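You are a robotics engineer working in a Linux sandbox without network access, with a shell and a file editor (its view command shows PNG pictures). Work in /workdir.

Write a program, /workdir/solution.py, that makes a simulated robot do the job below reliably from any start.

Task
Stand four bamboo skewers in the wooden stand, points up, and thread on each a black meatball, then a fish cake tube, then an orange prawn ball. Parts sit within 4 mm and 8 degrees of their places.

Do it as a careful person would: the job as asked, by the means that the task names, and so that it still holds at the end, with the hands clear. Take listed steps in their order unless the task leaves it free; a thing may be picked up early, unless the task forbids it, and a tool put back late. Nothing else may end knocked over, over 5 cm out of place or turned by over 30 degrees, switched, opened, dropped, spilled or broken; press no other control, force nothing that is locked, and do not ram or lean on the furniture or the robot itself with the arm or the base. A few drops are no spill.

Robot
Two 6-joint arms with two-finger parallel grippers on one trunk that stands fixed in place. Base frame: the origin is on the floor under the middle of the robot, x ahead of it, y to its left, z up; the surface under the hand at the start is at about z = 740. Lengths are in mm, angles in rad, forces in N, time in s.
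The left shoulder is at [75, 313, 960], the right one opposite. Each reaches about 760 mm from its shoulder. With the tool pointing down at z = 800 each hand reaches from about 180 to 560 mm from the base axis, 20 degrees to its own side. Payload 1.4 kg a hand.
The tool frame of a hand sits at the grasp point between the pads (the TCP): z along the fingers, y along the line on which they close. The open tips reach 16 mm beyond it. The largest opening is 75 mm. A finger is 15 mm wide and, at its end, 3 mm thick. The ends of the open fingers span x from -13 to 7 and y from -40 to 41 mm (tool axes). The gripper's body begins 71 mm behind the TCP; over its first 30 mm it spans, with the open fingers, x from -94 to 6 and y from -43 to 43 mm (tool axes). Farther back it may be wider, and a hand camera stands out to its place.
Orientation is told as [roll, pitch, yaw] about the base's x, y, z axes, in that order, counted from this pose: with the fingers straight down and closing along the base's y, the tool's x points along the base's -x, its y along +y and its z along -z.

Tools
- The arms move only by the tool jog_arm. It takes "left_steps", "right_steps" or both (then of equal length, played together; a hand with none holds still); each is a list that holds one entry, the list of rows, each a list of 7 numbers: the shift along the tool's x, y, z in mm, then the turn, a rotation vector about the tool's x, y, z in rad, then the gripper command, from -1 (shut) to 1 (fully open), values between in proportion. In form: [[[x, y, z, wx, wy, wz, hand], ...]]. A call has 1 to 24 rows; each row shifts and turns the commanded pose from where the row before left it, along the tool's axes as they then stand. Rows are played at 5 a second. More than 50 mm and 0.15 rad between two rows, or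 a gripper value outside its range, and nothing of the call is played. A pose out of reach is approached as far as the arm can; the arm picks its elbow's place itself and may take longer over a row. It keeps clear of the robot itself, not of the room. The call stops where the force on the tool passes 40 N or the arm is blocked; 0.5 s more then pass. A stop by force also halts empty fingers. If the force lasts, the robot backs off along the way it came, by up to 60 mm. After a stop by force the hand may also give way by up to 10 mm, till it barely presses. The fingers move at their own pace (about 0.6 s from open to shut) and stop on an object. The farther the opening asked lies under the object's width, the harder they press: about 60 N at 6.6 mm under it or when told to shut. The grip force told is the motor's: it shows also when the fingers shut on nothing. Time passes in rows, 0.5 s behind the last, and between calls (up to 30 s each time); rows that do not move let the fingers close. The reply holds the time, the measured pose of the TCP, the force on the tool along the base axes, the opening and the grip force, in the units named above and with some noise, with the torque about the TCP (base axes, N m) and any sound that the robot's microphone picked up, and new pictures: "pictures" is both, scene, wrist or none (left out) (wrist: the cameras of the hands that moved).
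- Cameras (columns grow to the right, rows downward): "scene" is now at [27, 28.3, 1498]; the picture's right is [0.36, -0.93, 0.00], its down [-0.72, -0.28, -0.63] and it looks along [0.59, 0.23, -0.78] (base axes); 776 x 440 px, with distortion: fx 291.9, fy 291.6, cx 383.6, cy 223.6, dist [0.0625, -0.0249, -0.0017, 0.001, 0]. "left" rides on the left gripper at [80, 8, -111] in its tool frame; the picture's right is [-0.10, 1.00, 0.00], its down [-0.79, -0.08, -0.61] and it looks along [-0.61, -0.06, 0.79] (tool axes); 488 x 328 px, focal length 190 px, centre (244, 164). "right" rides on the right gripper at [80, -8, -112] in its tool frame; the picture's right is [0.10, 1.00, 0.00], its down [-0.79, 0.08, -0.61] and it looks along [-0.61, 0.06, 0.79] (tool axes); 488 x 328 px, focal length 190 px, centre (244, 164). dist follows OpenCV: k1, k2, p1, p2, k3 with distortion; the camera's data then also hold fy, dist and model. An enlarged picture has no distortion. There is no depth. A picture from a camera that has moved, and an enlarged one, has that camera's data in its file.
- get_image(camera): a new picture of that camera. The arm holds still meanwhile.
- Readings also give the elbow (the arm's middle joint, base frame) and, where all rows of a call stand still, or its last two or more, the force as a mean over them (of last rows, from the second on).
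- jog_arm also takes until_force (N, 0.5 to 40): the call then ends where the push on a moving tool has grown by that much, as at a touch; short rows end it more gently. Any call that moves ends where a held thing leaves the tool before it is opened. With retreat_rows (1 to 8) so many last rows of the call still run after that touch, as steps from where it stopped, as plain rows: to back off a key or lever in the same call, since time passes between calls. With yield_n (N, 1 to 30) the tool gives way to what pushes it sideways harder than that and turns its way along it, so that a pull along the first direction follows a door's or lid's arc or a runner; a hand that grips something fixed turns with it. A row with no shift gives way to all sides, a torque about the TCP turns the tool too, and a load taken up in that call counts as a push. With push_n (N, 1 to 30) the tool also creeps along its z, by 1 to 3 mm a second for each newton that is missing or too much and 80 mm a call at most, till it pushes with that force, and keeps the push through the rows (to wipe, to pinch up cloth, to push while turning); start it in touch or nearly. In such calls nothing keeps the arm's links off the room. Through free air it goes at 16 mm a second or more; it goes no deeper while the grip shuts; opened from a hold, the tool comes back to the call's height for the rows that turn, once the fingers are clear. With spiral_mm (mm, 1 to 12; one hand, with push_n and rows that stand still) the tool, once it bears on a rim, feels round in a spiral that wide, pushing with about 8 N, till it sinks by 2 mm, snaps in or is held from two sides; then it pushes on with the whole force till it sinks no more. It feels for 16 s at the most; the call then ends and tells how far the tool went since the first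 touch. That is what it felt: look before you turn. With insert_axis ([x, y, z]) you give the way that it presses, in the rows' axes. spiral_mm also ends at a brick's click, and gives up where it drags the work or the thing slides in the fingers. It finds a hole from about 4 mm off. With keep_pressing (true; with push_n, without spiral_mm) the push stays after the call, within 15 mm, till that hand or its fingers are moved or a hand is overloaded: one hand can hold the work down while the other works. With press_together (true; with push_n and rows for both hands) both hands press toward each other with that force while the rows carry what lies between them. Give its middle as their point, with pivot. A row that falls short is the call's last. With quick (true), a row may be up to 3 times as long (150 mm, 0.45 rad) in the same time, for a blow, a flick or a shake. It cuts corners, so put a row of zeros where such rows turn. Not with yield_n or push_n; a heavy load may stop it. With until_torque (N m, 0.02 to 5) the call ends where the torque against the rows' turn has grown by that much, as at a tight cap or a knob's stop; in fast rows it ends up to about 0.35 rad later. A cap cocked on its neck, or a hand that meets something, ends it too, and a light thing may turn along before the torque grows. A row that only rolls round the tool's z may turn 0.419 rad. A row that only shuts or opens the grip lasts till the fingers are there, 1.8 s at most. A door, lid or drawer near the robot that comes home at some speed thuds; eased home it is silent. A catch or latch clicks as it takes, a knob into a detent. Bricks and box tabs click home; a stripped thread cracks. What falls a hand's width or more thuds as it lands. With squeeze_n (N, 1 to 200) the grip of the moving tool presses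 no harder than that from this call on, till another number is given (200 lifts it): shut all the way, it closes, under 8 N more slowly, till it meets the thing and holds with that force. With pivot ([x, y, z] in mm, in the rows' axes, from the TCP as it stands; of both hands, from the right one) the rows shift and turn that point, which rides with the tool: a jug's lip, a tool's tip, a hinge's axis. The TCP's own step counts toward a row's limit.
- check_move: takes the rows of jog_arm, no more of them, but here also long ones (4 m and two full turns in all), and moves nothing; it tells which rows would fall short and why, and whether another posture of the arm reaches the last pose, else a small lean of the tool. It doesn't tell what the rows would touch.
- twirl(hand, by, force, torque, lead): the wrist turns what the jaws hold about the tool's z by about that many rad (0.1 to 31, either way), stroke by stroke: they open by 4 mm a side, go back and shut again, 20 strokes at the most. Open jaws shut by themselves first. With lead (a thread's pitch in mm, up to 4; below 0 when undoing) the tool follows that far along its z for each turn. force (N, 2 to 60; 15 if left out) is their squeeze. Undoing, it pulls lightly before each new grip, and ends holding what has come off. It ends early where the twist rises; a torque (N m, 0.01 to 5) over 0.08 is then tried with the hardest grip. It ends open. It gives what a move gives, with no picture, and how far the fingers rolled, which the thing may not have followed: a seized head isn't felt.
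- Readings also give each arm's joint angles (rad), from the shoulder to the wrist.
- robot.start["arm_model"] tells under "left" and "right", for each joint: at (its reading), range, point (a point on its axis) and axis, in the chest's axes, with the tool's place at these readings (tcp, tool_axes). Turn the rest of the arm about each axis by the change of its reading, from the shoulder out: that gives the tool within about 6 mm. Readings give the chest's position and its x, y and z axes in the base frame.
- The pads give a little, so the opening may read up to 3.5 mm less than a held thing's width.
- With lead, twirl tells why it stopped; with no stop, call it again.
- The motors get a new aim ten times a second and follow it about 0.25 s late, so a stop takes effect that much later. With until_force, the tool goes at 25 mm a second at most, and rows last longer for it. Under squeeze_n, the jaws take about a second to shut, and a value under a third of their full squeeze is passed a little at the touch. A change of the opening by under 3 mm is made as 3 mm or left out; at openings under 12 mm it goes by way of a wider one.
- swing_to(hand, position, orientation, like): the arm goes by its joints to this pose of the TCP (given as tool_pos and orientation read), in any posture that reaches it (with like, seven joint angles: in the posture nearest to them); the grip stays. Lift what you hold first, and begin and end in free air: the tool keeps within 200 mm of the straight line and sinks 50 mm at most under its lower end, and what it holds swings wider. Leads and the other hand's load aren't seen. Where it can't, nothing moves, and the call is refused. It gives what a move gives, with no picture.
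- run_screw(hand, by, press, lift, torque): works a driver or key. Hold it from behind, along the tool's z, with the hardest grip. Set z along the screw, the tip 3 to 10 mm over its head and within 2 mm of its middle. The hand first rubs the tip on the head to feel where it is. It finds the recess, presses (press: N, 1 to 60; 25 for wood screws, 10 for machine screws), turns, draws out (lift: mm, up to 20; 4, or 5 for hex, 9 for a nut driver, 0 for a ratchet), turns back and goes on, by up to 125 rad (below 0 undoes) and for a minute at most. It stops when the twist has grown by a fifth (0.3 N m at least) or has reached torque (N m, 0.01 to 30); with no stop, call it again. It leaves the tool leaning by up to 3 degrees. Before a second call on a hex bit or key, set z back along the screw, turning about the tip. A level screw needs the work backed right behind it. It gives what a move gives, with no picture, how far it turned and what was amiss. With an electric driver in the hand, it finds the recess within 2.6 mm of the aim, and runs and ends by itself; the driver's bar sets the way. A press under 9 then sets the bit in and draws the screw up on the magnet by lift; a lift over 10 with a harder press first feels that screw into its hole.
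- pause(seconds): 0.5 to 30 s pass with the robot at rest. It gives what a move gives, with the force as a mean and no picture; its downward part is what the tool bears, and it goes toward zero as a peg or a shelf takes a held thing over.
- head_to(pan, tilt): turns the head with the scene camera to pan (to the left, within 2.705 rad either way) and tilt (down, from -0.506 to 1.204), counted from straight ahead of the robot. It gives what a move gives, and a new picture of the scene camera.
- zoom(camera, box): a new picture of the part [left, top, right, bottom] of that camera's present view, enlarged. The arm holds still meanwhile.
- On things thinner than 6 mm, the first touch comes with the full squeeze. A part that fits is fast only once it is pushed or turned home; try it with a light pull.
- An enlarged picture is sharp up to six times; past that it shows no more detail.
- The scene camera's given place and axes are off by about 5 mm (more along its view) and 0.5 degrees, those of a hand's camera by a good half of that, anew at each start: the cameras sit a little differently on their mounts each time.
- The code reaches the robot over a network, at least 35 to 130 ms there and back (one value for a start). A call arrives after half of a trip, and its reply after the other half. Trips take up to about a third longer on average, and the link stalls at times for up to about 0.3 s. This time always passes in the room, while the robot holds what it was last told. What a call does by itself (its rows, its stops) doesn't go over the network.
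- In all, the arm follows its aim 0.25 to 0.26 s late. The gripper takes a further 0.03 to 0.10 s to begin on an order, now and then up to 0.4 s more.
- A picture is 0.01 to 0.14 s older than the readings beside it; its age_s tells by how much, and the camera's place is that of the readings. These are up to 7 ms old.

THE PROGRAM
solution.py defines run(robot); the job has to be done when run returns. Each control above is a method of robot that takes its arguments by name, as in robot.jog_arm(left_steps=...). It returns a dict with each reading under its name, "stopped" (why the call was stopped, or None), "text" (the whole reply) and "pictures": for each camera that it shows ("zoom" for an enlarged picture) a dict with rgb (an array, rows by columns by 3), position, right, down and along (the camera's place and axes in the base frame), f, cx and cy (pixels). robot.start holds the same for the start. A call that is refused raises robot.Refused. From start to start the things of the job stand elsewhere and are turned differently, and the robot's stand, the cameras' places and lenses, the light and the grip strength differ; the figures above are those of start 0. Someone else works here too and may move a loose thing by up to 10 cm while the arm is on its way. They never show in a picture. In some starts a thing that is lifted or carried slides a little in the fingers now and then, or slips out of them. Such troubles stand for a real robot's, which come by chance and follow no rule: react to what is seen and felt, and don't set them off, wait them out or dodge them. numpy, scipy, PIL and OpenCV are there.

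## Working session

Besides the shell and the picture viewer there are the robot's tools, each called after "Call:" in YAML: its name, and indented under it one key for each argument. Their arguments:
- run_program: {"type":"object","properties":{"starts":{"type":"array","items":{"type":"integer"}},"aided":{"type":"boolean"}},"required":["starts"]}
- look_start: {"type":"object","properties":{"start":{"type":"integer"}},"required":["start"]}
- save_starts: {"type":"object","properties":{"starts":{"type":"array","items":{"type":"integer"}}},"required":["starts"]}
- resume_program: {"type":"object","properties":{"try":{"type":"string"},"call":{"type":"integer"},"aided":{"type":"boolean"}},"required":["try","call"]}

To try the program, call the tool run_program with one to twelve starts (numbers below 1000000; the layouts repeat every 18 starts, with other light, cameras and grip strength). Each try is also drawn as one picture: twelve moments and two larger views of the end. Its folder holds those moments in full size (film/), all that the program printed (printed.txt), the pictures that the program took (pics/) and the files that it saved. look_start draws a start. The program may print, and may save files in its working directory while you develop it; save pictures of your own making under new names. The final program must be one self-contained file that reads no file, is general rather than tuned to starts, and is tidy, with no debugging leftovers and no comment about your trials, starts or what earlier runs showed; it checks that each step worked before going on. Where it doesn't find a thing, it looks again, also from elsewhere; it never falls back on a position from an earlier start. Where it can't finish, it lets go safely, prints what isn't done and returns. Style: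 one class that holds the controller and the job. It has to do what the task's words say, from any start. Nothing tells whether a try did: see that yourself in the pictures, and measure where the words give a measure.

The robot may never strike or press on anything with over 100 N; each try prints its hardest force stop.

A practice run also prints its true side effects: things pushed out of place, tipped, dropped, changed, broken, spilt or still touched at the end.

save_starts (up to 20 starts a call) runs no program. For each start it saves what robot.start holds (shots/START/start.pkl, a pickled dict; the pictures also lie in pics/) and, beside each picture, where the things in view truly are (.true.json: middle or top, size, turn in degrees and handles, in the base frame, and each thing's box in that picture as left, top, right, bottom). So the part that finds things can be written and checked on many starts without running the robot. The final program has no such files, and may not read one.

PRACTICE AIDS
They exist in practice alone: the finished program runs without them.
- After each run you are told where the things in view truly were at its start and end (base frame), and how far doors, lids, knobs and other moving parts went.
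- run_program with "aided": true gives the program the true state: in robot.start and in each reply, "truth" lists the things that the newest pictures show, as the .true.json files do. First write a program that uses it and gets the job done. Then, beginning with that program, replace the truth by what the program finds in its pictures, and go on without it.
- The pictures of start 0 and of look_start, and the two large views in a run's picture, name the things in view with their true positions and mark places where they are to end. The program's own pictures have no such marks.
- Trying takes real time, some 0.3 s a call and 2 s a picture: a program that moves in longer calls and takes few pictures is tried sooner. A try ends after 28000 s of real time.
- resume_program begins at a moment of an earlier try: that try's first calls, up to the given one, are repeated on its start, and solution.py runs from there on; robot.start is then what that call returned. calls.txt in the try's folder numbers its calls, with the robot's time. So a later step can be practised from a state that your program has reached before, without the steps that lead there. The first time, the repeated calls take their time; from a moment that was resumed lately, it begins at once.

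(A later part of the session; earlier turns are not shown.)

```bash
cd /workdir && cat src/25_plan.py src/30_see.py
```

```text
    # ------------------------------------------------------------------ finding a free way

    @staticmethod
    def hand_spheres(arm, opening):
        """Spheres that fill the fingers, the palm, the motor and the camera, in the tool frame."""
        rows = []
        for z in np.arange(14.3, -62, -4.5):
            front, back, thick = (np.interp(-z, -FINGER[:, 0], FINGER[:, k]) for k in (1, 2, 3))
            xs = np.linspace(front + thick / 2, back - thick / 2, int((back - front) / max(4.5, thick / 2)) + 1)
            rows += [[x, side * (opening + thick) / 2, z, thick / 2] for x in xs for side in (-1, 1)]
        lens = carry(inverse(arm.tool_fix) @ arm.mount, [0, 0, -11])
        return np.vstack([rows, spheres(np.mgrid[-82:-4:6j, -32:32:5j, -78:-77].T, 16),
                          spheres(spaced(np.array([-45, 0, -90]), [-45, 0, -190], 20), 33),
                          spheres([-80, 0, -100], 18), spheres(spaced(np.array([-20, 0, -121]), lens, 7), 6),
                          spheres(lens, 16)])

    @staticmethod
    def thing_spheres(thing):
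        """Spheres that fill a skewer or a piece of food, in its own frame."""
        if thing.kind is SKEWER:
            heights = np.arange(2, TIP[2], 4.0)
            return spheres(np.outer(heights, UP), np.where(heights < PADDLE[1, 2], 5.0, 2.3))
        if thing.kind is TUBE:
            return spheres(np.outer([-5.0, 0.0, 5.0], UP), TUBE.radius + 1)
        return spheres(np.zeros(3), thing.kind.radius)

    def placed_spheres(self, thing):
        own = self.thing_spheres(thing)
        return spheres(carry(thing.pose, own[:, :3]), own[:, 3])

    def arm_spheres(self, arm, tools, q, opening, loaded=True):
        """Middles and radii of spheres that fill the hand, its load and the forearm at many poses."""
        hand = self.hand_spheres(arm, opening)
        if loaded and arm.load is not None:
            load = self.thing_spheres(arm.load)
            hand = np.vstack([hand, spheres(carry(arm.hold, load[:, :3]), load[:, 3])])
        joints = self.chain(arm, q)[1]
        links = [joints[:, a] + (joints[:, a + 1] - joints[:, a]) * share
                 for a, count in ((2, 10), (3, 3), (4, 2)) for share in np.arange(count) / count]
        middles = np.concatenate([carry(tools, hand[:, :3]), np.stack(links, 1)], 1)
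        return middles, np.r_[hand[:, 3], np.full(len(links), 46.0)]

    def obstacles(self, arm, things, planning):
        """Spheres for these things, the clutter and the other arm, which in a plan is where it will watch from."""
        other = self.other(arm)
        tool = other.watch if planning else self.tool(other)
        middles, radii = self.arm_spheres(other, tool[None], self.solve(other, tool[None])[0], other.width)
        return np.vstack([self.clutter, spheres(middles[0, ::-3], radii[::-3] + 20), *map(self.placed_spheres, things)])

    def other(self, arm):
        return self.right if arm is self.left else self.left

    def things(self, *but):
        """What stands on the table, without these."""
        left_out = [id(thing) for thing in (*but, self.left.load, self.right.load)]
        return [thing for thing in self.skewers + self.parts if id(thing) not in left_out]

    def room(self, middles, radii, obstacles, floor=0.0):
        """The least distance of an arm's spheres to anything, at each pose. They may come close to the floor level."""
        gaps = np.minimum(middles[..., 2] - TABLE_Z + 7 * (floor >= TABLE_Z), box_distance(TRUNK, middles))
        if self.stand is not None:
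            for box, place in ((STAND, self.stand), (HOLDER, self.holder), (BOARD, self.board), (CARD, self.board)):
                gaps = np.minimum(gaps, box_distance(box, carry(inverse(place), middles.reshape(-1, 3))).reshape(gaps.shape)
                                  + 7 * (floor >= box[1, 2]))
        gaps = (gaps - radii).min(1)
        for index, points in enumerate(middles):
            near = obstacles[box_distance(np.array([points.min(0), points.max(0)]), obstacles[:, :3]) - obstacles[:, 3] < 80]
            gaps[index] = (cdist(points, near[:, :3]) - radii[:, None] - near[:, 3]).min(initial=gaps[index])
        return gaps

    def detour(self, arm, start, end, attempt):
        """Poses to pass on the way: none, then ever higher and nearer to the shoulder, then by chance."""
        if attempt == 0:
            return []
        chance = attempt >= 12
        height = min(start[2, 3], end[2, 3]) + (self.random.uniform(40, 280) if chance else 25 * attempt)
        passes = []
        for end_pose in (start, end):
            out = (end_pose[:3, 3] - arm.points[0]) * [1, 1, 0]
            rise = max(height - end_pose[2, 3], 0)
            back = np.clip(np.linalg.norm(out) - 480, 0, 0.5 * rise) * unit(out)
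            aside = self.random.normal(0, 0.3 * rise + 5, 3) * [1, 1, 0] - self.random.uniform() * back if chance else -back
            passes.append(shifted(end_pose, rise * UP + aside))
        if chance and attempt % 2:
            passes.insert(1, shifted(nudged(passes[0], difference(passes[1], passes[0]) / 2), self.random.normal(0, [70, 70, 25])))
        return passes

    def find_way(self, arm, target, keep):
        """Joint angles along a way to a true pose that keeps so many mm from all that is known, or None."""
        start, obstacles = self.tool(arm), self.obstacles(arm, self.things(), planning=False)
        for attempt in range(60):
            stops = [start, *self.detour(arm, start, target, attempt), target]
            for step in (28.0, 7.0):
                legs = [between(a, b, step) for a, b in zip(stops, stops[1:]) if np.abs(a - b).max() > 1e-6]
                path = np.concatenate([start[None]] + legs)
                q, margin = self.joints_for(arm, path)
                in_reach = margin[-1] >= 0 and margin[1:].min() >= min(0.02, margin[0], margin[-1]) - 0.005
                if not in_reach or np.abs(np.diff(q, axis=0)).max() > 0.02 * step:
                    break
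                room = self.room(*self.arm_spheres(arm, path, q, arm.width), obstacles)
                ends = [room[k] - 1 + 0.2 * np.linalg.norm(path[:, :3, 3] - path[k, :3, 3], axis=1) for k in (0, -1)]
                if np.any(room < np.minimum(keep, np.minimum(*ends))):
                    break
            else:
                rows = np.cumsum(1 / np.clip(room / 9, 1, 4)).astype(int)
                return q[np.r_[False, np.diff(rows[:-1]) > 0, True]]
        return None

    def travel(self, arm, target):
        """Move to a true pose by a free way, slowly where it is narrow. An idle arm that is in the way moves aside."""
        if self.is_at(arm, target, 2):
            return
        arm.aim, other = target, self.other(arm)
        for keep in CLEARANCES:
            way = self.find_way(arm, target, keep)
            if way is not None:
                self.move(arm, way)
                return
            if arm is self.busy and not self.is_at(other, other.aside):
                self.travel(other, other.aside)
        raise RuntimeError(f"the {arm.name} arm finds no free way to {np.round(target[:3, 3])}")

    def rate(self, arm, visits, opening, things, floor=0.0):
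        """How good each of many choices is in reach and room, or 0 where it can't be done.

        visits is a list of tool poses that a choice needs, each an array over the choices.
        """
        choices, visits = visits[0].shape[:-2], np.reshape(visits, (len(visits), -1, 4, 4))
        score = np.zeros(visits.shape[1])
        able = np.flatnonzero(np.all(np.linalg.norm(carry(visits, WRIST) - arm.points[1], axis=-1) < WRIST_REACH, 0))
        if len(able):
            q, margin = self.joints_for(arm, visits[:, able].reshape(-1, 4, 4))
            margin = margin.reshape(len(visits), -1).min(0)
            q, able, margin = q.reshape(len(visits), -1, 6)[:, margin > 0.03], able[margin > 0.03], margin[margin > 0.03]
        if len(able):
            hand = self.arm_spheres(arm, visits[:, able].reshape(-1, 4, 4), q.reshape(-1, 6), opening, loaded=False)
            room = self.room(*hand, self.obstacles(arm, things, planning=True), floor).reshape(len(visits), -1).min(0)
            out = visits[0, able, :3, 3] - arm.points[0]
            handy = np.minimum(550 / np.linalg.norm(out, axis=1), 1) * np.minimum(1 + 45 * DEG + arm.side * bearing(out), 1)
            ease = np.minimum(2.5 * margin, 0.5) + 0.1 * (np.sin(q[0, :, 4]) + np.cos(q[0, :, 5]) - 1)
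            score[able] = (np.minimum(room / 10, 1) + ease) * handy * (room > 2.5)
        for shunned in arm.shunned:
            score[pose_gap(visits, shunned).min(0) < 35] *= 0.6
        return score.reshape(choices)

    # ------------------------------------------------------------------ pictures

    @staticmethod
    def view_of(picture):
        axes = turn(turn_vector(np.transpose([picture["right"], picture["down"], picture["along"]])))
        return Record(rgb=np.asarray(picture["rgb"], np.float32), pose=pose(picture["position"], axes), f=picture["f"],
                      centre=np.array([picture["cx"], picture["cy"]], float), white=np.ones(3))

    def enlarge(self, camera, whole, middle, half_width):
        """An enlarged picture about a pixel of the camera's whole view."""
        size = np.array(whole.rgb.shape[1::-1], float)
        half = size * np.clip(half_width / size[0], 1 / 12, 0.5)
        middle = np.clip(middle, half, size - half)
        box = [int(round(v)) for v in (*(middle - half), *(middle + half))]
        return self.view_of(self.robot.zoom(camera=camera, box=box)["pictures"]["zoom"])

    def scene_view(self, point, half_width):
        """The scene camera's picture of so many mm to each side of a point."""
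        whole = with_pose(self.scene, self.scene.pose @ self.scene_fix)
        distance = np.linalg.norm(point - whole.pose[:3, 3])
        view = self.enlarge("scene", whole, project(whole, point), whole.f * half_width / distance)
        view.pose = view.pose @ self.scene_fix
        view.white, view.arms = self.scene.white, self.arms_in_sight(view)
        return view

    def as_hand_view(self, arm, view):
        view.read = arm.read @ arm.mount
        view.pose = self.bend(arm, arm.q, arm.play, arm.errors) @ view.read
        view.arms = self.arms_in_sight(view)
        return view

    def arms_in_sight(self, view):
        """Spheres for what the arms now cover of a view."""
        found = []
        for arm in self.arms:
            middles, radii = self.arm_spheres(arm, self.tool(arm)[None], arm.q[None], arm.width, loaded=False)
            found.append(spheres(middles[0], radii + (1.0 if arm.calibrated else 5.0)))
        found = np.vstack(found)
        return found[np.linalg.norm(found[:, :3] - view.pose[:3, 3], axis=1) > found[:, 3] + 8]

    def covered(self, view, points, but=None):
        """Which points the arms, the skewers or the food hide in a view."""
        balls = [view.arms] + [self.placed_spheres(thing) for thing in self.skewers + self.parts if thing is not but]
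        return hidden_by_spheres(np.vstack(balls), view.pose[:3, 3], points)

    def look(self, arm):
        """Take the hand camera's whole picture and learn from it where the hand is."""
        self.play_rows(arm, [], 1, pictures="wrist")
        arm.whole = self.as_hand_view(arm, self.view_of(self.reply["pictures"][arm.name]))
        return self.locate_hand(arm, arm.whole)

    def look_closely(self, arm, point, half_width):
        """The hand camera's picture of so many mm to each side of a point."""
        whole = with_pose(arm.whole, self.tool(arm) @ inverse(arm.tool_fix) @ arm.mount)
        depth = (point - whole.pose[:3, 3]) @ whole.pose[:3, 2]
        view = self.enlarge(arm.name, whole, project(whole, point), whole.f * half_width / depth)
        view.white = arm.whole.white
        return self.as_hand_view(arm, view)

    def fixture_edges(self, view, step=4.0):
        """Edge points of stand, holder and board that the view shows, with normals to the brighter side."""
        eye, groups = view.pose[:3, 3], []
        stand = box_outline(STAND, carry(inverse(self.stand), eye), step)
        holder = box_outline(HOLDER, carry(inverse(self.holder), eye), step)
        board_eye = carry(inverse(self.board), eye)
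        sides = [2] + [1] * int(board_eye[1] > BOARD[0, 1] + 40) + [3] * int(board_eye[1] < BOARD[1, 1] - 40)
        for body, place, outline, sign in ((0, self.stand, stand, 1), (0, self.stand, rim_outline(LABEL, range(4), step), -1),
                                           (1, self.holder, holder, 1), (2, self.board, rim_outline(BOARD, sides, 2 * step), -1)):
            points = carry(place, outline[0])
            pixels, normals = picture_normals(view, points, outline[1] @ place[:3, :3].T, outline[2] @ place[:3, :3].T)
            seen = in_picture(view, pixels, 3) & ((points - eye) @ view.pose[:3, 2] > 20)
            grown = np.array([[-3.0], [3.0]])
            if body > 0:
                seen &= ~hidden_by_box(STAND + grown, self.stand, eye, points)
            if body > 1:
                seen &= ~hidden_by_box(HOLDER + grown, self.holder, eye, points)
            seen &= ~self.covered(view, points)
            groups.append((points[seen], pixels[seen], sign * normals[seen], np.full(seen.sum(), body)))
        return [np.concatenate(column) for column in zip(*groups)]

    def match_fixtures(self, view, reach):
        """Fixture edge points, where the picture shows them, normals, bodies, and the share found."""
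        points, pixels, normals, bodies = self.fixture_edges(view)
        light = view.rgb[..., 1:].mean(-1)
        light = blurred((light / max(np.median(light), 1.0)) ** 1.5, 0.7)
        found, height = find_steps(light, pixels, normals, reach)
        good = height > 0.035
        return points[good], found[good], normals[good], bodies[good], len(points)

    def rough_hand_pose(self, view, spread):
        """Search for the camera pose that lays the stand and holder on their colours."""
        red, yellow = hues(blurred(view.rgb, 1.0) / view.white)
        free = blurred(view.rgb[..., 0], 1.0) > 0.3 * np.percentile(view.rgb[..., 0], 80)
        brown = blurred(np.where((red > 0.08) & (yellow > 0.04), 1.0, -1.0 * free), 1.5)
        green = blurred(np.where(red < -0.1, 1.0, -1.0 * free), 1.5)
        top = np.mgrid[-41:42:8, -112:113:8, 788:789].reshape(3, -1).T
        around = box_outline(STAND + [[-4], [4]], carry(inverse(self.stand), view.pose[:3, 3]), 6)[0]
        marks = [(brown, 1.0, carry(self.stand, top[box_distance(LABEL, top) > 3])),
                 (brown, -1.0, carry(self.stand, around)),
                 (brown, -0.3, carry(self.stand, spaced(np.array([-34, -48, 788]), [-34, 48, 788], 6))),
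                 (green, 0.4, carry(self.holder, np.mgrid[-12:13:8, -76:77:8, 780:781].reshape(3, -1).T))]

        def score(step):
            moved, total = with_pose(view, nudged(view.pose, step)), -0.004 * np.sum(np.linalg.solve(spread, step) ** 2)
            for image, weight, points in marks:
                pixels = project(moved, points)
                total += weight * np.mean(sample(image, pixels) * in_picture(view, pixels))
            return total

        mean, covariance = np.zeros(6), spread @ spread.T
        for _ in range(14):
            steps = self.random.multivariate_normal(mean, covariance, 120)
            best = steps[np.argsort([-score(step) for step in steps])[:18]]
            covariance = 0.7 * (best - mean).T @ (best - mean) / len(best) + 0.3 * covariance
            mean = best.mean(0)
        return mean

    def locate_hand(self, arm, view):
        """Match the fixtures in a hand picture and update the arm's errors. Returns whether it matched."""
        prior = view.pose
        slope = np.stack([difference(self.bend(arm, arm.q, arm.play, arm.errors + 0.01 * step) @ view.read, prior)
                          for step in np.diag(ERROR_SPREAD)], 1) / (0.01 * ERROR_SPREAD)
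        expected = slope @ arm.covariance @ slope.T + np.diag([0.1, 0.1, 0.1, 0.0004, 0.0004, 0.0004]) ** 2
        spread = np.linalg.cholesky(expected)
        doubt = view.f * np.sqrt(np.trace(expected[3:, 3:]) + np.trace(expected[:3, :3]) / 250 ** 2)
        view.white = self.white_of(view)
        step = self.rough_hand_pose(view, spread) if doubt > 4 else np.zeros(6)
        for reach in (5, 3, 2, 1.5) if doubt > 1.2 else (3, 2, 1.5):
            points, found, normals, _, total = self.match_fixtures(with_pose(view, nudged(prior, step)), reach)
            if len(points) < 30:
                return False
            noise = 0.2 * np.sqrt(max(len(points) / 40, 1))

            def errors(x, start=step):
                return np.sum((project(with_pose(view, nudged(prior, start + x)), points) - found) * normals, -1) / noise

            scale = reach / 5 / noise
            step = step + robust_fit(errors, 3 * spread, scale)[0]
        near = np.abs(errors(0, step)) * noise < 0.6
        points, found, normals = points[near], found[near], normals[near]
        if len(points) < max(30, 0.45 * total):
            return False
        step, left = robust_fit(lambda x: errors(x, 0), spread, 1e3)
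        if step @ np.linalg.solve(expected, step) > 60:
            return False
        gain = arm.covariance @ slope.T @ np.linalg.inv(expected)
        arm.errors = arm.errors + gain @ step
        arm.covariance = arm.covariance - gain @ (expected - left) @ gain.T
        view.pose = self.bend(arm, arm.q, arm.play, arm.errors) @ view.read
        self.carry_load(arm)
        return True

    @staticmethod
    def find_fingertips(arm, views):
        """Where the hand truly sits before its camera, or None. Only the fingers are dark in all the views."""
        own = with_pose(views[0], arm.mount)
        light = blurred(np.max([view.rgb[..., 1] for view in views], 0), 0.7)
        tips = (FINGERTIP + [0, arm.width / 2, 0]) * [[1, -1, 1], [1, 1, 1]]
        ray = rays(own, np.stack(np.indices(light.shape)[::-1], -1) + 0.5)
        on_back = arm.mount[:3, 3] + ray * (FINGERTIP[0] - arm.mount[0, 3]) / ray[..., :1]
        found = []
        for tip in tips:
            near = (np.abs(on_back - tip) < [1, 14, 22]).all(-1)
            dark, bright = np.percentile(light[near], [3, 70])
            labels = cv2.connectedComponents((near & (light < (dark + bright) / 2)).astype(np.uint8))[1]
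            counts = np.bincount(labels[near & (on_back[..., 2] < tip[2] - 18)], minlength=2)
            finger = labels == 1 + counts[1:].argmax()
            end = finger & (on_back[..., 2] > on_back[finger, 2].max(initial=0) - 3)
            if bright < 2 * dark or not end.any() or not 1.5 < np.ptp(on_back[end, 1]) < 5:
                return None
            found.append(np.argwhere(end).mean(0)[::-1] + 0.5)
        base = pose(FINGERTIP * [1, 0, 1])

        def errors(x):
            return (project(own, carry(nudged(base, x) @ inverse(base), tips)) - found).ravel() / 0.3

        step = robust_fit(errors, np.diag(MOUNT_SPREAD), 1e3)[0]
        return nudged(base, step) @ inverse(base) if np.abs(step / MOUNT_SPREAD).max() < 4 else None

    @staticmethod
    def white_of(view):
        """The colour cast of a picture, from its brighter and nearly grey pixels."""
        pixels = blurred(view.rgb, 1.5)[::3, ::3].reshape(-1, 3)
        red, yellow = hues(pixels)
        grey = pixels[(np.abs(red) < 0.09) & (np.abs(yellow) < 0.13) & (pixels[:, 1] > np.percentile(pixels[:, 1], 50))]
        colour = np.median((grey + 1) / (grey[:, 1:2] + 1), 0) if len(grey) else np.ones(3)
        return colour

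    # ------------------------------------------------------------------ the fixtures

    def find_block(self, view, mask, box):
        """The flat pose of the patch in the mask that best has this box's size, or None."""
        mask = cv2.morphologyEx(mask.astype(np.uint8), cv2.MORPH_OPEN, np.ones((3, 3)))
        size, best = box[1] - box[0], None
        for contour in cv2.findContours(mask, cv2.RETR_EXTERNAL, cv2.CHAIN_APPROX_NONE)[0]:
            pixels = contour[:, 0] + 0.5
            if len(pixels) < 30 or rays(view, pixels)[:, 2].max() > -0.3:
                continue
            ground = at_height(view, pixels, box[:, 2].mean())
            middle, sides, angle = cv2.minAreaRect(ground[:, :2].astype(np.float32))
            yaw = angle * DEG + (np.pi / 2 if sides[0] > sides[1] else 0)
            sight = np.r_[middle, box[:, 2].mean()] - view.pose[:3, 3]
            depth = size[0] + size[2] * abs(sight[0] / sight[2])
            misfit = abs(max(sides) / size[1] - 1) + abs(min(sides) / depth - 1)
            if misfit < 0.5 and (best is None or misfit < best[0]):
                best = misfit, flat_pose(*middle, (yaw + np.pi / 2) % np.pi - np.pi / 2)

    def fit_fixtures(self, views, reaches, camera_spread):
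        """Fit the scene camera's pose and the places of stand, holder and board; returns the share that matched."""
        spread = np.diag(np.r_[camera_spread, [20, 20, 0.1] * 3])
        for reach in reaches:
            matches = [self.match_fixtures(view, reach) for view in views]
            places = [self.stand, self.holder, self.board]
            total = difference(self.scene_fix, np.eye(4))

            def moved(x):
                return [nudged(place, np.r_[x[k:k + 2], 0, 0, 0, x[k + 2]]) for place, k in zip(places, (6, 9, 12))]

            def errors(x):
                changes = np.array([new @ inverse(old) for new, old in zip(moved(x), places)])
                rows = []
                for view, (points, found, normals, bodies, _) in zip(views, matches):
                    points = (changes[bodies, :3, :3] @ points[..., None])[..., 0] + changes[bodies, :3, 3]
                    seen = project(with_pose(view, view.pose @ nudged(np.eye(4), x[:6])), points)
                    rows.append(np.sum((seen - found) * normals, -1) / 0.8)
                return np.r_[np.concatenate(rows), np.repeat((total + x[:6]) / SCENE_SPREAD / 5, 25)]

            x = robust_fit(errors, spread, reach / 4)[0]
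            self.stand, self.holder, self.board = moved(x)
            self.scene_fix = self.scene_fix @ nudged(np.eye(4), x[:6])
            for view in views:
                view.pose = view.pose @ nudged(np.eye(4), x[:6])
        bodies = np.concatenate([match[3] for match in matches])
        near = np.abs(errors(x)[:len(bodies)]) < 1
        return near.sum() / sum(match[4] for match in matches) * (near[bodies == 0].sum() > 80)

    def fit_closely(self, wide, camera_spread):
        close = [self.scene_view(carry(place, [0, 0, 790]), 170) for place in (self.stand, self.holder)]
        return self.fit_fixtures([wide, *close], (5, 3, 2, 2), camera_spread) > 0.6

    def find_blocks(self, wide, camera_spread):
        """Find the brown stand and the green holder anew. Returns whether they matched."""
        red, yellow = hues(blurred(wide.rgb, 1.0) / wide.white)
        stand = self.find_block(wide, (red > 0.08) & (yellow > 0.04), STAND)
        holder = self.find_block(wide, red < -0.1, HOLDER)
        if stand is None or holder is None:
            return False
        self.stand, self.holder = stand, holder
        for reaches in ((8, 6, 4, 2), (8, 4, 2)):
            self.board = self.holder @ pose(BOARD_FROM_HOLDER)
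            self.fit_fixtures([wide], reaches, camera_spread)
        return self.fit_closely(wide, camera_spread)

    def find_fixtures(self):
        """Find the stand, the holder and the board; the first time, learn the scene camera's pose from them."""
        if self.stand is not None:
            wide, fixed = self.scene_view(carry(self.board, [-50, 0, BOARD_Z]), 600), np.zeros(6)
            if self.fit_closely(wide, fixed) or self.find_blocks(wide, fixed):
                return
        for pan, tilt in ((0.0, 0.95), (0.3, 0.9), (-0.3, 0.9), (0.0, 0.7)):
            self.scene = self.view_of(self.robot.head_to(pan=pan, tilt=tilt)["pictures"]["scene"])
            self.scene_fix = np.eye(4)
            wide = self.scene_view(at_height(self.scene, self.scene.centre, BOARD_Z), 600)
            wide.white = self.scene.white = self.white_of(wide)
            if self.find_blocks(wide, SCENE_SPREAD):
                return
        raise RuntimeError("the stand and the skewer holder were not found")
```

```bash
cd /workdir && cat src/40_things.py src/45_survey.py src/50_ready.py; sed -n 225,250p src/10_geom.py
```

```text
    # ------------------------------------------------------------------ skewers and food in pictures

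    def outline(self, view, thing, place):
        """The points of a thing's outline that a view shows if it is at that place, and outward vectors."""
        eye = view.pose[:3, 3]
        pieces = [carry(place, revolved(thing.kind.body))]
        if thing.kind is SKEWER:
            pieces.append(carry(place, corners(PADDLE)))
        for arm in self.arms:
            if arm.load is thing and thing.kind is not SKEWER:
                side = self.tool(arm)[:3, 1]
                squash = np.clip(1 - (arm.width + 0.5) / (2 * thing.kind.radius), 0, 0.3)
                pieces[0] = pieces[0] - squash * np.outer((pieces[0] - place[:3, 3]) @ side, side)
        rims = [silhouette(piece, eye, 1.5) for piece in pieces]
        facing = place[:3, 2] @ unit(eye - place[:3, 3])
        if thing.kind is TUBE and abs(facing) > 0.5:
            points, outward = silhouette(carry(place, revolved([(TUBE_BORE, np.sign(facing) * TUBE.half)])), eye, 1.0)
            rims.append((points, -outward))
        points, outward = (np.vstack(column) for column in zip(*rims))
        seen = in_picture(view, project(view, points), 4) & ~self.covered(view, points + 0.5 * outward, thing)
        for box, where in ((STAND, self.stand), (HOLDER, self.holder)):
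            seen &= ~hidden_by_box(box + [[0], [1]], where, eye, points)
        return points[seen], outward[seen]

    @staticmethod
    def edge_profiles(view, kind, points, outward, offsets):
        """How much it looks like the rim of this kind of thing, at offsets (mm) outward of the points."""
        pixel = np.linalg.norm(points - view.pose[:3, 3], axis=1).mean() / view.f
        image = blurred(view.rgb / view.white, 1.0)
        half = max(0.2, 1.2 * pixel)

        def colours(shift):
            return sample(image, project(view, points[:, None] + outward[:, None] * (offsets + shift)[:, None]))

        inner, outer = colours(-half), colours(half)
        change = (outer - inner) / ((outer + inner).mean(-1, keepdims=True) + 40)
        grey = change.mean(-1, keepdims=True)
        strength = np.linalg.norm(np.concatenate([grey, 2 * (change - grey)], -1), axis=-1)
        if kind is MEATBALL:
            strength = strength * np.where(grey[..., 0] > 0, 1, 0.3)
        elif kind is TUBE:
            strength = strength + 4 * np.clip(change[..., 2] - change[..., 0], 0, 0.02)
        return strength * likeness(colours(-half - 0.5), kind)

    def search_outline(self, profiles, slope, reach):
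        """The parameters (in standard deviations) that lay most outline points on a rim."""
        best, radius = np.zeros(slope.shape[1]), 1.3
        while True:
            width = max(radius * np.linalg.norm(slope, axis=1).mean() / 5, 0.15)
            wide = maximum_filter1d(profiles / (profiles + 0.06), 2 * int(width / PROFILE_STEP) + 1, axis=1)
            tries = best + radius * self.random.normal(size=(2000, len(best))) * self.random.uniform(0.3, 1, (2000, 1))
            index = np.clip((tries @ slope.T + reach) / PROFILE_STEP + 0.5, 0, wide.shape[1] - 1).astype(int)
            score = wide[np.arange(len(slope)), index].mean(1) - 0.006 * np.sum(tries ** 2, 1)
            best, radius = tries[np.argsort(-score)[:5]].mean(0), 0.45 * radius
            if width <= 0.15:
                return best

    def fit_thing(self, thing, views, spread, pivot=(0, 0, 0)):
        """Fit a thing's outline in the views; returns its pose and the share of the outline that matched.

        The columns of spread are the likely shifts and turns about the pivot, a point of the thing.
        """
        about = thing.pose @ pose(pivot)
        z = np.zeros(spread.shape[1])
        for stage in range(3):
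            place = nudged(about, spread @ z) @ pose(np.negative(pivot))
            outlines = [(view, *self.outline(view, thing, place)) for view in views]
            outlines = [outline for outline in outlines if len(outline[1]) >= 6]
            if not outlines:
                return thing.pose, 0.0
            points, outward = (np.vstack([outline[k] for outline in outlines]) for k in (1, 2))
            slope = np.c_[outward, np.cross(points - carry(place, pivot), outward)] @ spread
            reach = 1.0 + (3 * np.linalg.norm(slope, axis=1).max() if stage == 0 else 0)
            offsets = np.arange(-reach, reach, PROFILE_STEP)
            profiles = np.vstack([self.edge_profiles(outline[0], thing.kind, *outline[1:], offsets) for outline in outlines])
            if stage == 0:
                z = self.search_outline(profiles, slope, reach)
                continue
            found, height = peak(profiles, offsets, 0.4)
            good = height > 0.02
            owner = np.concatenate([np.full(len(outline[1]), k) for k, outline in enumerate(outlines)])
            growth = np.eye(len(outlines))[owner] * (0.1 if thing.kind is SKEWER else 0.4)
            rows, aim = np.c_[slope, growth][good], (found + slope @ z)[good]
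            x = np.r_[z, np.zeros(len(outlines))]
            for _ in range(5):
                weight = 1 / (1 + ((rows @ x - aim) / 0.3) ** 2) / 0.7 ** 2
                x = np.linalg.solve(rows.T @ (rows * weight[:, None]) + np.eye(len(x)), rows.T @ (weight * aim))
            z = x[:len(z)]
        pixel = np.array([np.linalg.norm(view.pose[:3, 3] - place[:3, 3]) / view.f for view, _, _ in outlines])
        share = np.sum(np.abs(rows @ x - aim) < 0.3 + 0.8 * pixel[owner[good]]) / len(points)
        return nudged(about, spread @ z) @ pose(np.negative(pivot)), share


    def hole_axis(self, part):
        """The axis of a ball's hole that best suits the pictures of it, and how plainly the hole shows."""
        score = np.zeros(len(DIRECTIONS))
        for view in part.views:
            facing = DIRECTIONS @ unit(view.pose[:3, 3] - view.middle)
            darkness = self.hole_darkness(view, view.middle, DIRECTIONS * np.sign(facing)[:, None])
            score += np.clip((np.abs(facing) - 0.35) / 0.2, 0, 1) * (darkness - 0.2) - 0.02 * facing ** 2
        best = np.argmax(score - 0.005 * DIRECTIONS[:, 2])
        return DIRECTIONS[best], score[best]

    @staticmethod
    def hole_darkness(view, centre, axes):
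        """How much darker it is in the mouth of a hole with each of these axes than to both sides of it."""
        sight = unit(view.pose[:3, 3] - centre)
        light = blurred(view.rgb[..., :2].mean(-1), 0.9 * view.f / np.linalg.norm(view.pose[:3, 3] - centre)) + 8
        across = unit(np.cross(axes, sight))
        inward = np.cross(across, axes)
        around = [sample(light, project(view, centre + 10.5 * axes + 7.5 * side)) for side in (across, inward, -across)]
        return 1 - sample(light, project(view, centre + 9.5 * axes)) / np.min(around, 0)

    # ------------------------------------------------------------------ what is on the table

    def floor_under(self, points):
        """The height of the table, the board, the holder or the stand under points."""
        height = np.full(np.shape(points)[:-1], TABLE_Z)
        for box, place in ((BOARD, self.board), (HOLDER, self.holder), (STAND, self.stand)):
            over = np.all(np.abs(carry(inverse(place), points)[..., :2]) < box[1, :2] + 3, -1)
            height = np.where(over, box[1, 2], height)
        return height

    def from_above(self, view, z):
        """A grid of points over the table at a height, their colours in a view, and which of them it shows."""
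        grid = np.stack(np.meshgrid(*(np.arange(*span, MAP_STEP) for span in TABLE_MAP), z, indexing="ij"), -1)[:, :, 0]
        points = carry(self.board, grid.reshape(-1, 3)).reshape(grid.shape)
        pixels = project(view, points)
        return points, sample(blurred(view.rgb / view.white, 0.7), pixels), in_picture(view, pixels, 6)

    def behind_fixtures(self, view, points, margin=0.0):
        grown = np.array([[-margin], [margin]])
        return np.any([hidden_by_box(box + grown, place, view.pose[:3, 3], points)
                       for box, place in ((STAND, self.stand), (HOLDER, self.holder), (CARD, self.board))], 0)

    def find_clutter(self, view):
        """Take each large coloured patch that is not part of the kit for a heap to keep clear of."""
        points, colours, _ = self.from_above(view, TABLE_Z)
        coloured = (np.abs(hues(colours)).max(0) > 0.2) & ~self.behind_fixtures(view, points, 8)
        patches = cv2.morphologyEx(coloured.astype(np.uint8), cv2.MORPH_CLOSE, np.ones((5, 5)))
        depth = cv2.distanceTransform(patches, cv2.DIST_L2, 5) * MAP_STEP
        labels = cv2.connectedComponents(patches)[1]
        heap = np.isin(labels, labels[depth > 30]) & (depth > 4)
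        heap[np.any(np.indices(heap.shape) % 8, 0)] = False
        radius = np.minimum(depth[heap], 100)
        self.clutter = spheres(points[heap] + np.outer(0.5 * radius + 5, UP), radius + 10)

    def blobs(self, view):
        """Places, the likeliest first, where a view shows an unknown patch of a part's size that stands out."""
        found = []
        for floor in (BOARD_Z, STAND[1, 2]):
            points, colours, shown = self.from_above(view, floor + 3)
            change = np.log(colours + 10) - np.log(cv2.medianBlur(np.clip(colours, 0, 255).astype(np.uint8), 35) + 10.0)
            grey = change.mean(-1, keepdims=True)
            unlike = np.minimum(np.abs(grey[..., 0]) + 4 * np.linalg.norm(change - grey, axis=-1), 0.7)
            for part in self.parts:
                known = spheres(part.pose[:3, 3], 16)
                unlike[hidden_by_spheres(known, view.pose[:3, 3], points.reshape(-1, 3)).reshape(unlike.shape)] = 0
            score = blurred(unlike, 6 / MAP_STEP) - blurred(unlike, 16 / MAP_STEP)
            peaks = shown & (score > 0.08) & (score == cv2.dilate(score, np.ones((9, 9))))
            under = self.floor_under(points[peaks])
            middles = at_height(view, project(view, points[peaks]), under[:, None] + 3) + 9.5 * UP
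            fits = (np.abs(under - floor) < 12) & ~self.behind_fixtures(view, middles + 6 * UP)
            fits &= ~hidden_by_spheres(self.clutter - [0, 0, 0, 10], view.pose[:3, 3], middles)
            found += zip(score[peaks][fits], middles[fits])
        return [middle for _, middle in sorted(found, key=lambda blob: -blob[0])]

    def examine(self, view, middle, kinds):
        """The piece of food of one of these kinds that a close view shows near a point, or None."""
        level = [turn(UP * yaw)[:, 0] for yaw in np.arange(6) * np.pi / 6]
        best, most = None, 0.0
        for kind, axis in [(kind, axis) for kind in kinds for axis in [UP] + level * (kind is TUBE)]:
            part = Record(kind=kind, skewer=None, views=[], pose=pose(middle, turn_onto(UP, axis)))
            for doubt in (5, 1):
                pixel, height = project(view, part.pose[:3, 3]), kind.half if axis is UP else kind.radius
                floor = self.floor_under(at_height(view, pixel, max(middle[2], BOARD_Z + height)))
                part.pose[:3, 3] = at_height(view, pixel, floor + height)
                part.pose, share = self.fit_thing(part, [view], np.diag([doubt, doubt, 0.3, 0, 0, 0.2 * (axis is not UP)]))
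            centre = part.pose[:3, 3]
            if share < (0.55 if kind is TUBE and axis is UP else 0.72) or self.covered(view, centre[None])[0] or not self.has_tint(view, part):
                continue
            facing = part.pose[:3, 2] @ unit(view.pose[:3, 3] - centre)
            if kind is TUBE and abs(facing) > 0.6:
                end = part.pose[:3, 2] * np.sign(facing)
                share += 0.2 if self.hole_darkness(view, centre + end, end[None])[0] > 0.35 else -1
            if share > most:
                best, most = part, share
        if best is not None:
            self.orient(best, view)
        return best

    def has_tint(self, view, part):
        """Whether what shows inside a part's outline has the part's colour."""
        centre = part.pose[:3, 3]
        inside = centre + 8 * (DIRECTIONS[::20] * [1, 1, 0]) @ turn_onto(UP, unit(view.pose[:3, 3] - centre)).T
        inside = inside[~self.covered(view, inside, part) & in_picture(view, project(view, inside))]
        if len(inside) < 15:
            return False
        colours = sample(blurred(view.rgb / view.white, 1.5), project(view, inside))
        tint = *np.median(hues(colours), 1), np.median(colours) / np.percentile(view.rgb, 80)
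        return all(low < value < high for value, (low, high) in zip(tint, part.kind.tint))

    def orient(self, part, view):
        """Set a ball's axis by its hole, with one more view. One that leans only a little stands on its flat end."""
        if part.kind is not TUBE:
            part.views.append(Record(**vars(view), middle=part.pose[:3, 3]))
            axis = self.hole_axis(part)[0]
            part.pose = pose(part.pose[:3, 3], turn_onto(UP, UP if angle_between(axis, UP) < 18 * DEG else axis))

    def missing_food(self):
        return [kind for kind in FOOD if sum(part.kind is kind for part in self.parts) < len(STAND_SLOTS)]

    def find_food(self, wide, close_view):
        """Add the loose food that a wide view shows, until every piece is known."""
        views = []
        for shift in (0, 8, -8):
            for middle in self.blobs(wide)[:20] if self.missing_food() else []:
                middle = middle + shift * unit((middle - wide.pose[:3, 3]) * [1, 1, 0])
                if not self.missing_food() or self.covered(wide, middle[None])[0]:
                    continue
                view = next((view for view in views if in_picture(view, project(view, middle), 55)), None)
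                if view is None:
                    view = close_view(middle, 160)
                    views.append(view)
                part = self.examine(view, middle, self.missing_food())
                self.parts += [part] * (part is not None)

    def slots(self):
        return [self.stand @ pose([0, y, STAND_FLOOR]) for y in STAND_SLOTS]

    def holder_slots(self):
        return [self.holder @ pose([0, y, HOLDER_FLOOR]) for y in HOLDER_SLOTS]

    def standing(self):
        return [skewer for skewer in self.skewers if skewer.slot is not None]

    def food_on(self, skewer):
        return [part for part in self.parts if part.skewer is skewer]

    def loose_food(self):
        return [part for part in self.parts if part.skewer is None]

    def measure_skewer(self, skewer, views, slot):
        """Find how a skewer leans in a slot, and move its food along. Returns whether the views show it."""
        before, skewer.pose = skewer.pose, slot
        place, share = self.fit_thing(skewer, views, LEAN_SPREAD, LEAN_PIVOT)
        skewer.pose = place if share > 0.45 else before
        for part in self.food_on(skewer):
            part.pose = skewer.pose @ pose(part.kind.seat * UP)
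        return share > 0.45

    def is_seated(self, part, views):
        """Whether the views show a part in its seat on its skewer."""
        part.pose = part.skewer.pose @ pose(part.kind.seat * UP)
        part.pose, share = self.fit_thing(part, views, np.diag([1.5, 1.5, 1.2, 0, 0, 0]))
        return bool(share > 0.4) and any(self.has_tint(view, part) for view in views)

    def find_skewers(self):
        """Add the skewers that stand in the stand, with their food, and those in the holder."""
        view = self.scene_view(carry(self.stand, [0, 0, 835]), 160)
        for index, slot in enumerate(self.slots()):
            skewer = Record(kind=SKEWER, pose=slot, slot=index)
            for kind in FOOD[::-1]:
                part = Record(kind=kind, skewer=skewer, views=[])
                self.parts += [part] * self.is_seated(part, [view])
            if self.measure_skewer(skewer, [view], slot) or self.food_on(skewer):
                self.skewers.append(skewer)
        view = self.scene_view(carry(self.holder, [0, 0, 835]), 160)
        for slot in self.holder_slots():
            skewer = Record(kind=SKEWER, pose=slot, slot=None)
            if len(self.skewers) < len(STAND_SLOTS) and self.measure_skewer(skewer, [view], slot):
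                self.skewers.append(skewer)

    def survey(self):
        """Move the arms aside and find everything anew but what they hold."""
        self.park()
        self.find_fixtures()
        loads = [arm.load for arm in self.arms if arm.load is not None]
        self.skewers = [thing for thing in loads if thing.kind is SKEWER]
        self.parts = [thing for thing in loads if thing.kind is not SKEWER]
        for arm in self.arms:
            arm.watch = self.facing_stand(-55 * DEG * arm.side, 45 * DEG, 265, 985)
        wide = self.scene_view(carry(self.board, [-50, 0, BOARD_Z]), 600)
        self.find_clutter(wide)
        self.find_skewers()
        self.find_food(wide, self.scene_view)
        for arm in self.arms:
            if self.missing_food() and arm.calibrated and arm.load is None:
                self.watch(arm)
                self.find_food(arm.whole, partial(self.look_closely, arm))

    # ------------------------------------------------------------------ getting ready

    def facing_stand(self, heading, tilt, distance, height):
        return pose(carry(self.stand, height * UP) - distance * turn(UP * heading)[:, 0], tool_axes(heading, tilt))

    def is_at(self, arm, target, within=20):
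        return pose_gap(self.tool(arm), target) < within

    def park(self):
        for arm in (self.busy, self.other(self.busy)):
            if not self.is_at(arm, arm.aside):
                self.travel(arm, arm.aside)

    def watch(self, arm):
        """Bring an arm to where its camera sees the stand from the side."""
        if self.is_at(arm, arm.watch):
            return
        self.travel(arm, arm.watch)
        self.set_opening(arm, FULL_OPENING)
        if not self.look(arm):
            raise RuntimeError(f"the {arm.name} camera doesn't find the stand where it was")

    def calibrate(self, arm):
        """Learn an arm's errors, and where its fingers are, from several views of the stand."""
        self.park()
        self.busy = arm
        self.set_opening(arm, FULL_OPENING)
        ahead, matches = bearing(self.stand[:3, 3] - arm.points[0]), 0
        for swing, tilt, distance, height in self.random.normal(CALIBRATION_POSES, (3, 2, 5, 0)):
            target = self.facing_stand(ahead + swing * arm.side * DEG, tilt * DEG, distance, height + 70 * bool(self.standing()))
            if self.rate(arm, [target], FULL_OPENING, self.things()) > 0:
                self.travel(arm, shifted(target, max(960 - height, 0) * UP * (matches == 0)))
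                matches += self.look(arm)
                arm.finger_views.append(self.enlarge(arm.name, arm.whole, project(with_pose(arm.whole, arm.mount), np.zeros(3)), 80))
        tool_fix = self.find_fingertips(arm, arm.finger_views) if matches >= 3 else None
        if tool_fix is None:
            raise RuntimeError(f"the {arm.name} hand couldn't be located in its pictures")
        arm.tool_fix, arm.calibrated, arm.finger_views = tool_fix, True, []
    return np.any((aside < balls[:, 3] ** 2) & (depth > 0) & nearer, 1)


def revolved(body):
    angles = np.arange(40) * np.pi / 20
    return np.array([[radius * np.cos(a), radius * np.sin(a), z] for radius, z in body for a in angles])


def silhouette(vertices, eye, step):
    """Points along the outline of a convex body seen from eye, and outward vectors across the sight."""
    frame = turn_onto(UP, unit(vertices.mean(0) - eye))
    local = (vertices - eye) @ frame
    loop = vertices[cv2.convexHull((100 * local[:, :2] / local[:, 2:]).astype(np.float32), returnPoints=False)[:, 0]]
    sides = np.roll(loop, -1, 0) - loop
    outward = unit(np.cross(sides, loop - eye))
    outward *= np.sign(np.sum(outward * (loop - vertices.mean(0)), 1, keepdims=True))
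    ends = np.cumsum(np.linalg.norm(np.cross(sides, unit(loop - eye)), axis=1))
    share = np.interp(np.arange(step / 2, ends[-1], step), np.r_[0, ends], np.arange(len(loop) + 1))
    index = share.astype(int)
    return loop[index] + sides[index] * (share - index)[:, None], outward[index]


def likeness(rgb, kind):
    """From 0 to 1, how well colours suit a kind of thing."""
    outside = sum(np.maximum(low - hue, 0) + np.maximum(hue - high, 0) for hue, (low, high) in zip(hues(rgb), kind.hues))
    return np.clip(1 - outside / 0.04, 0, 1)
```

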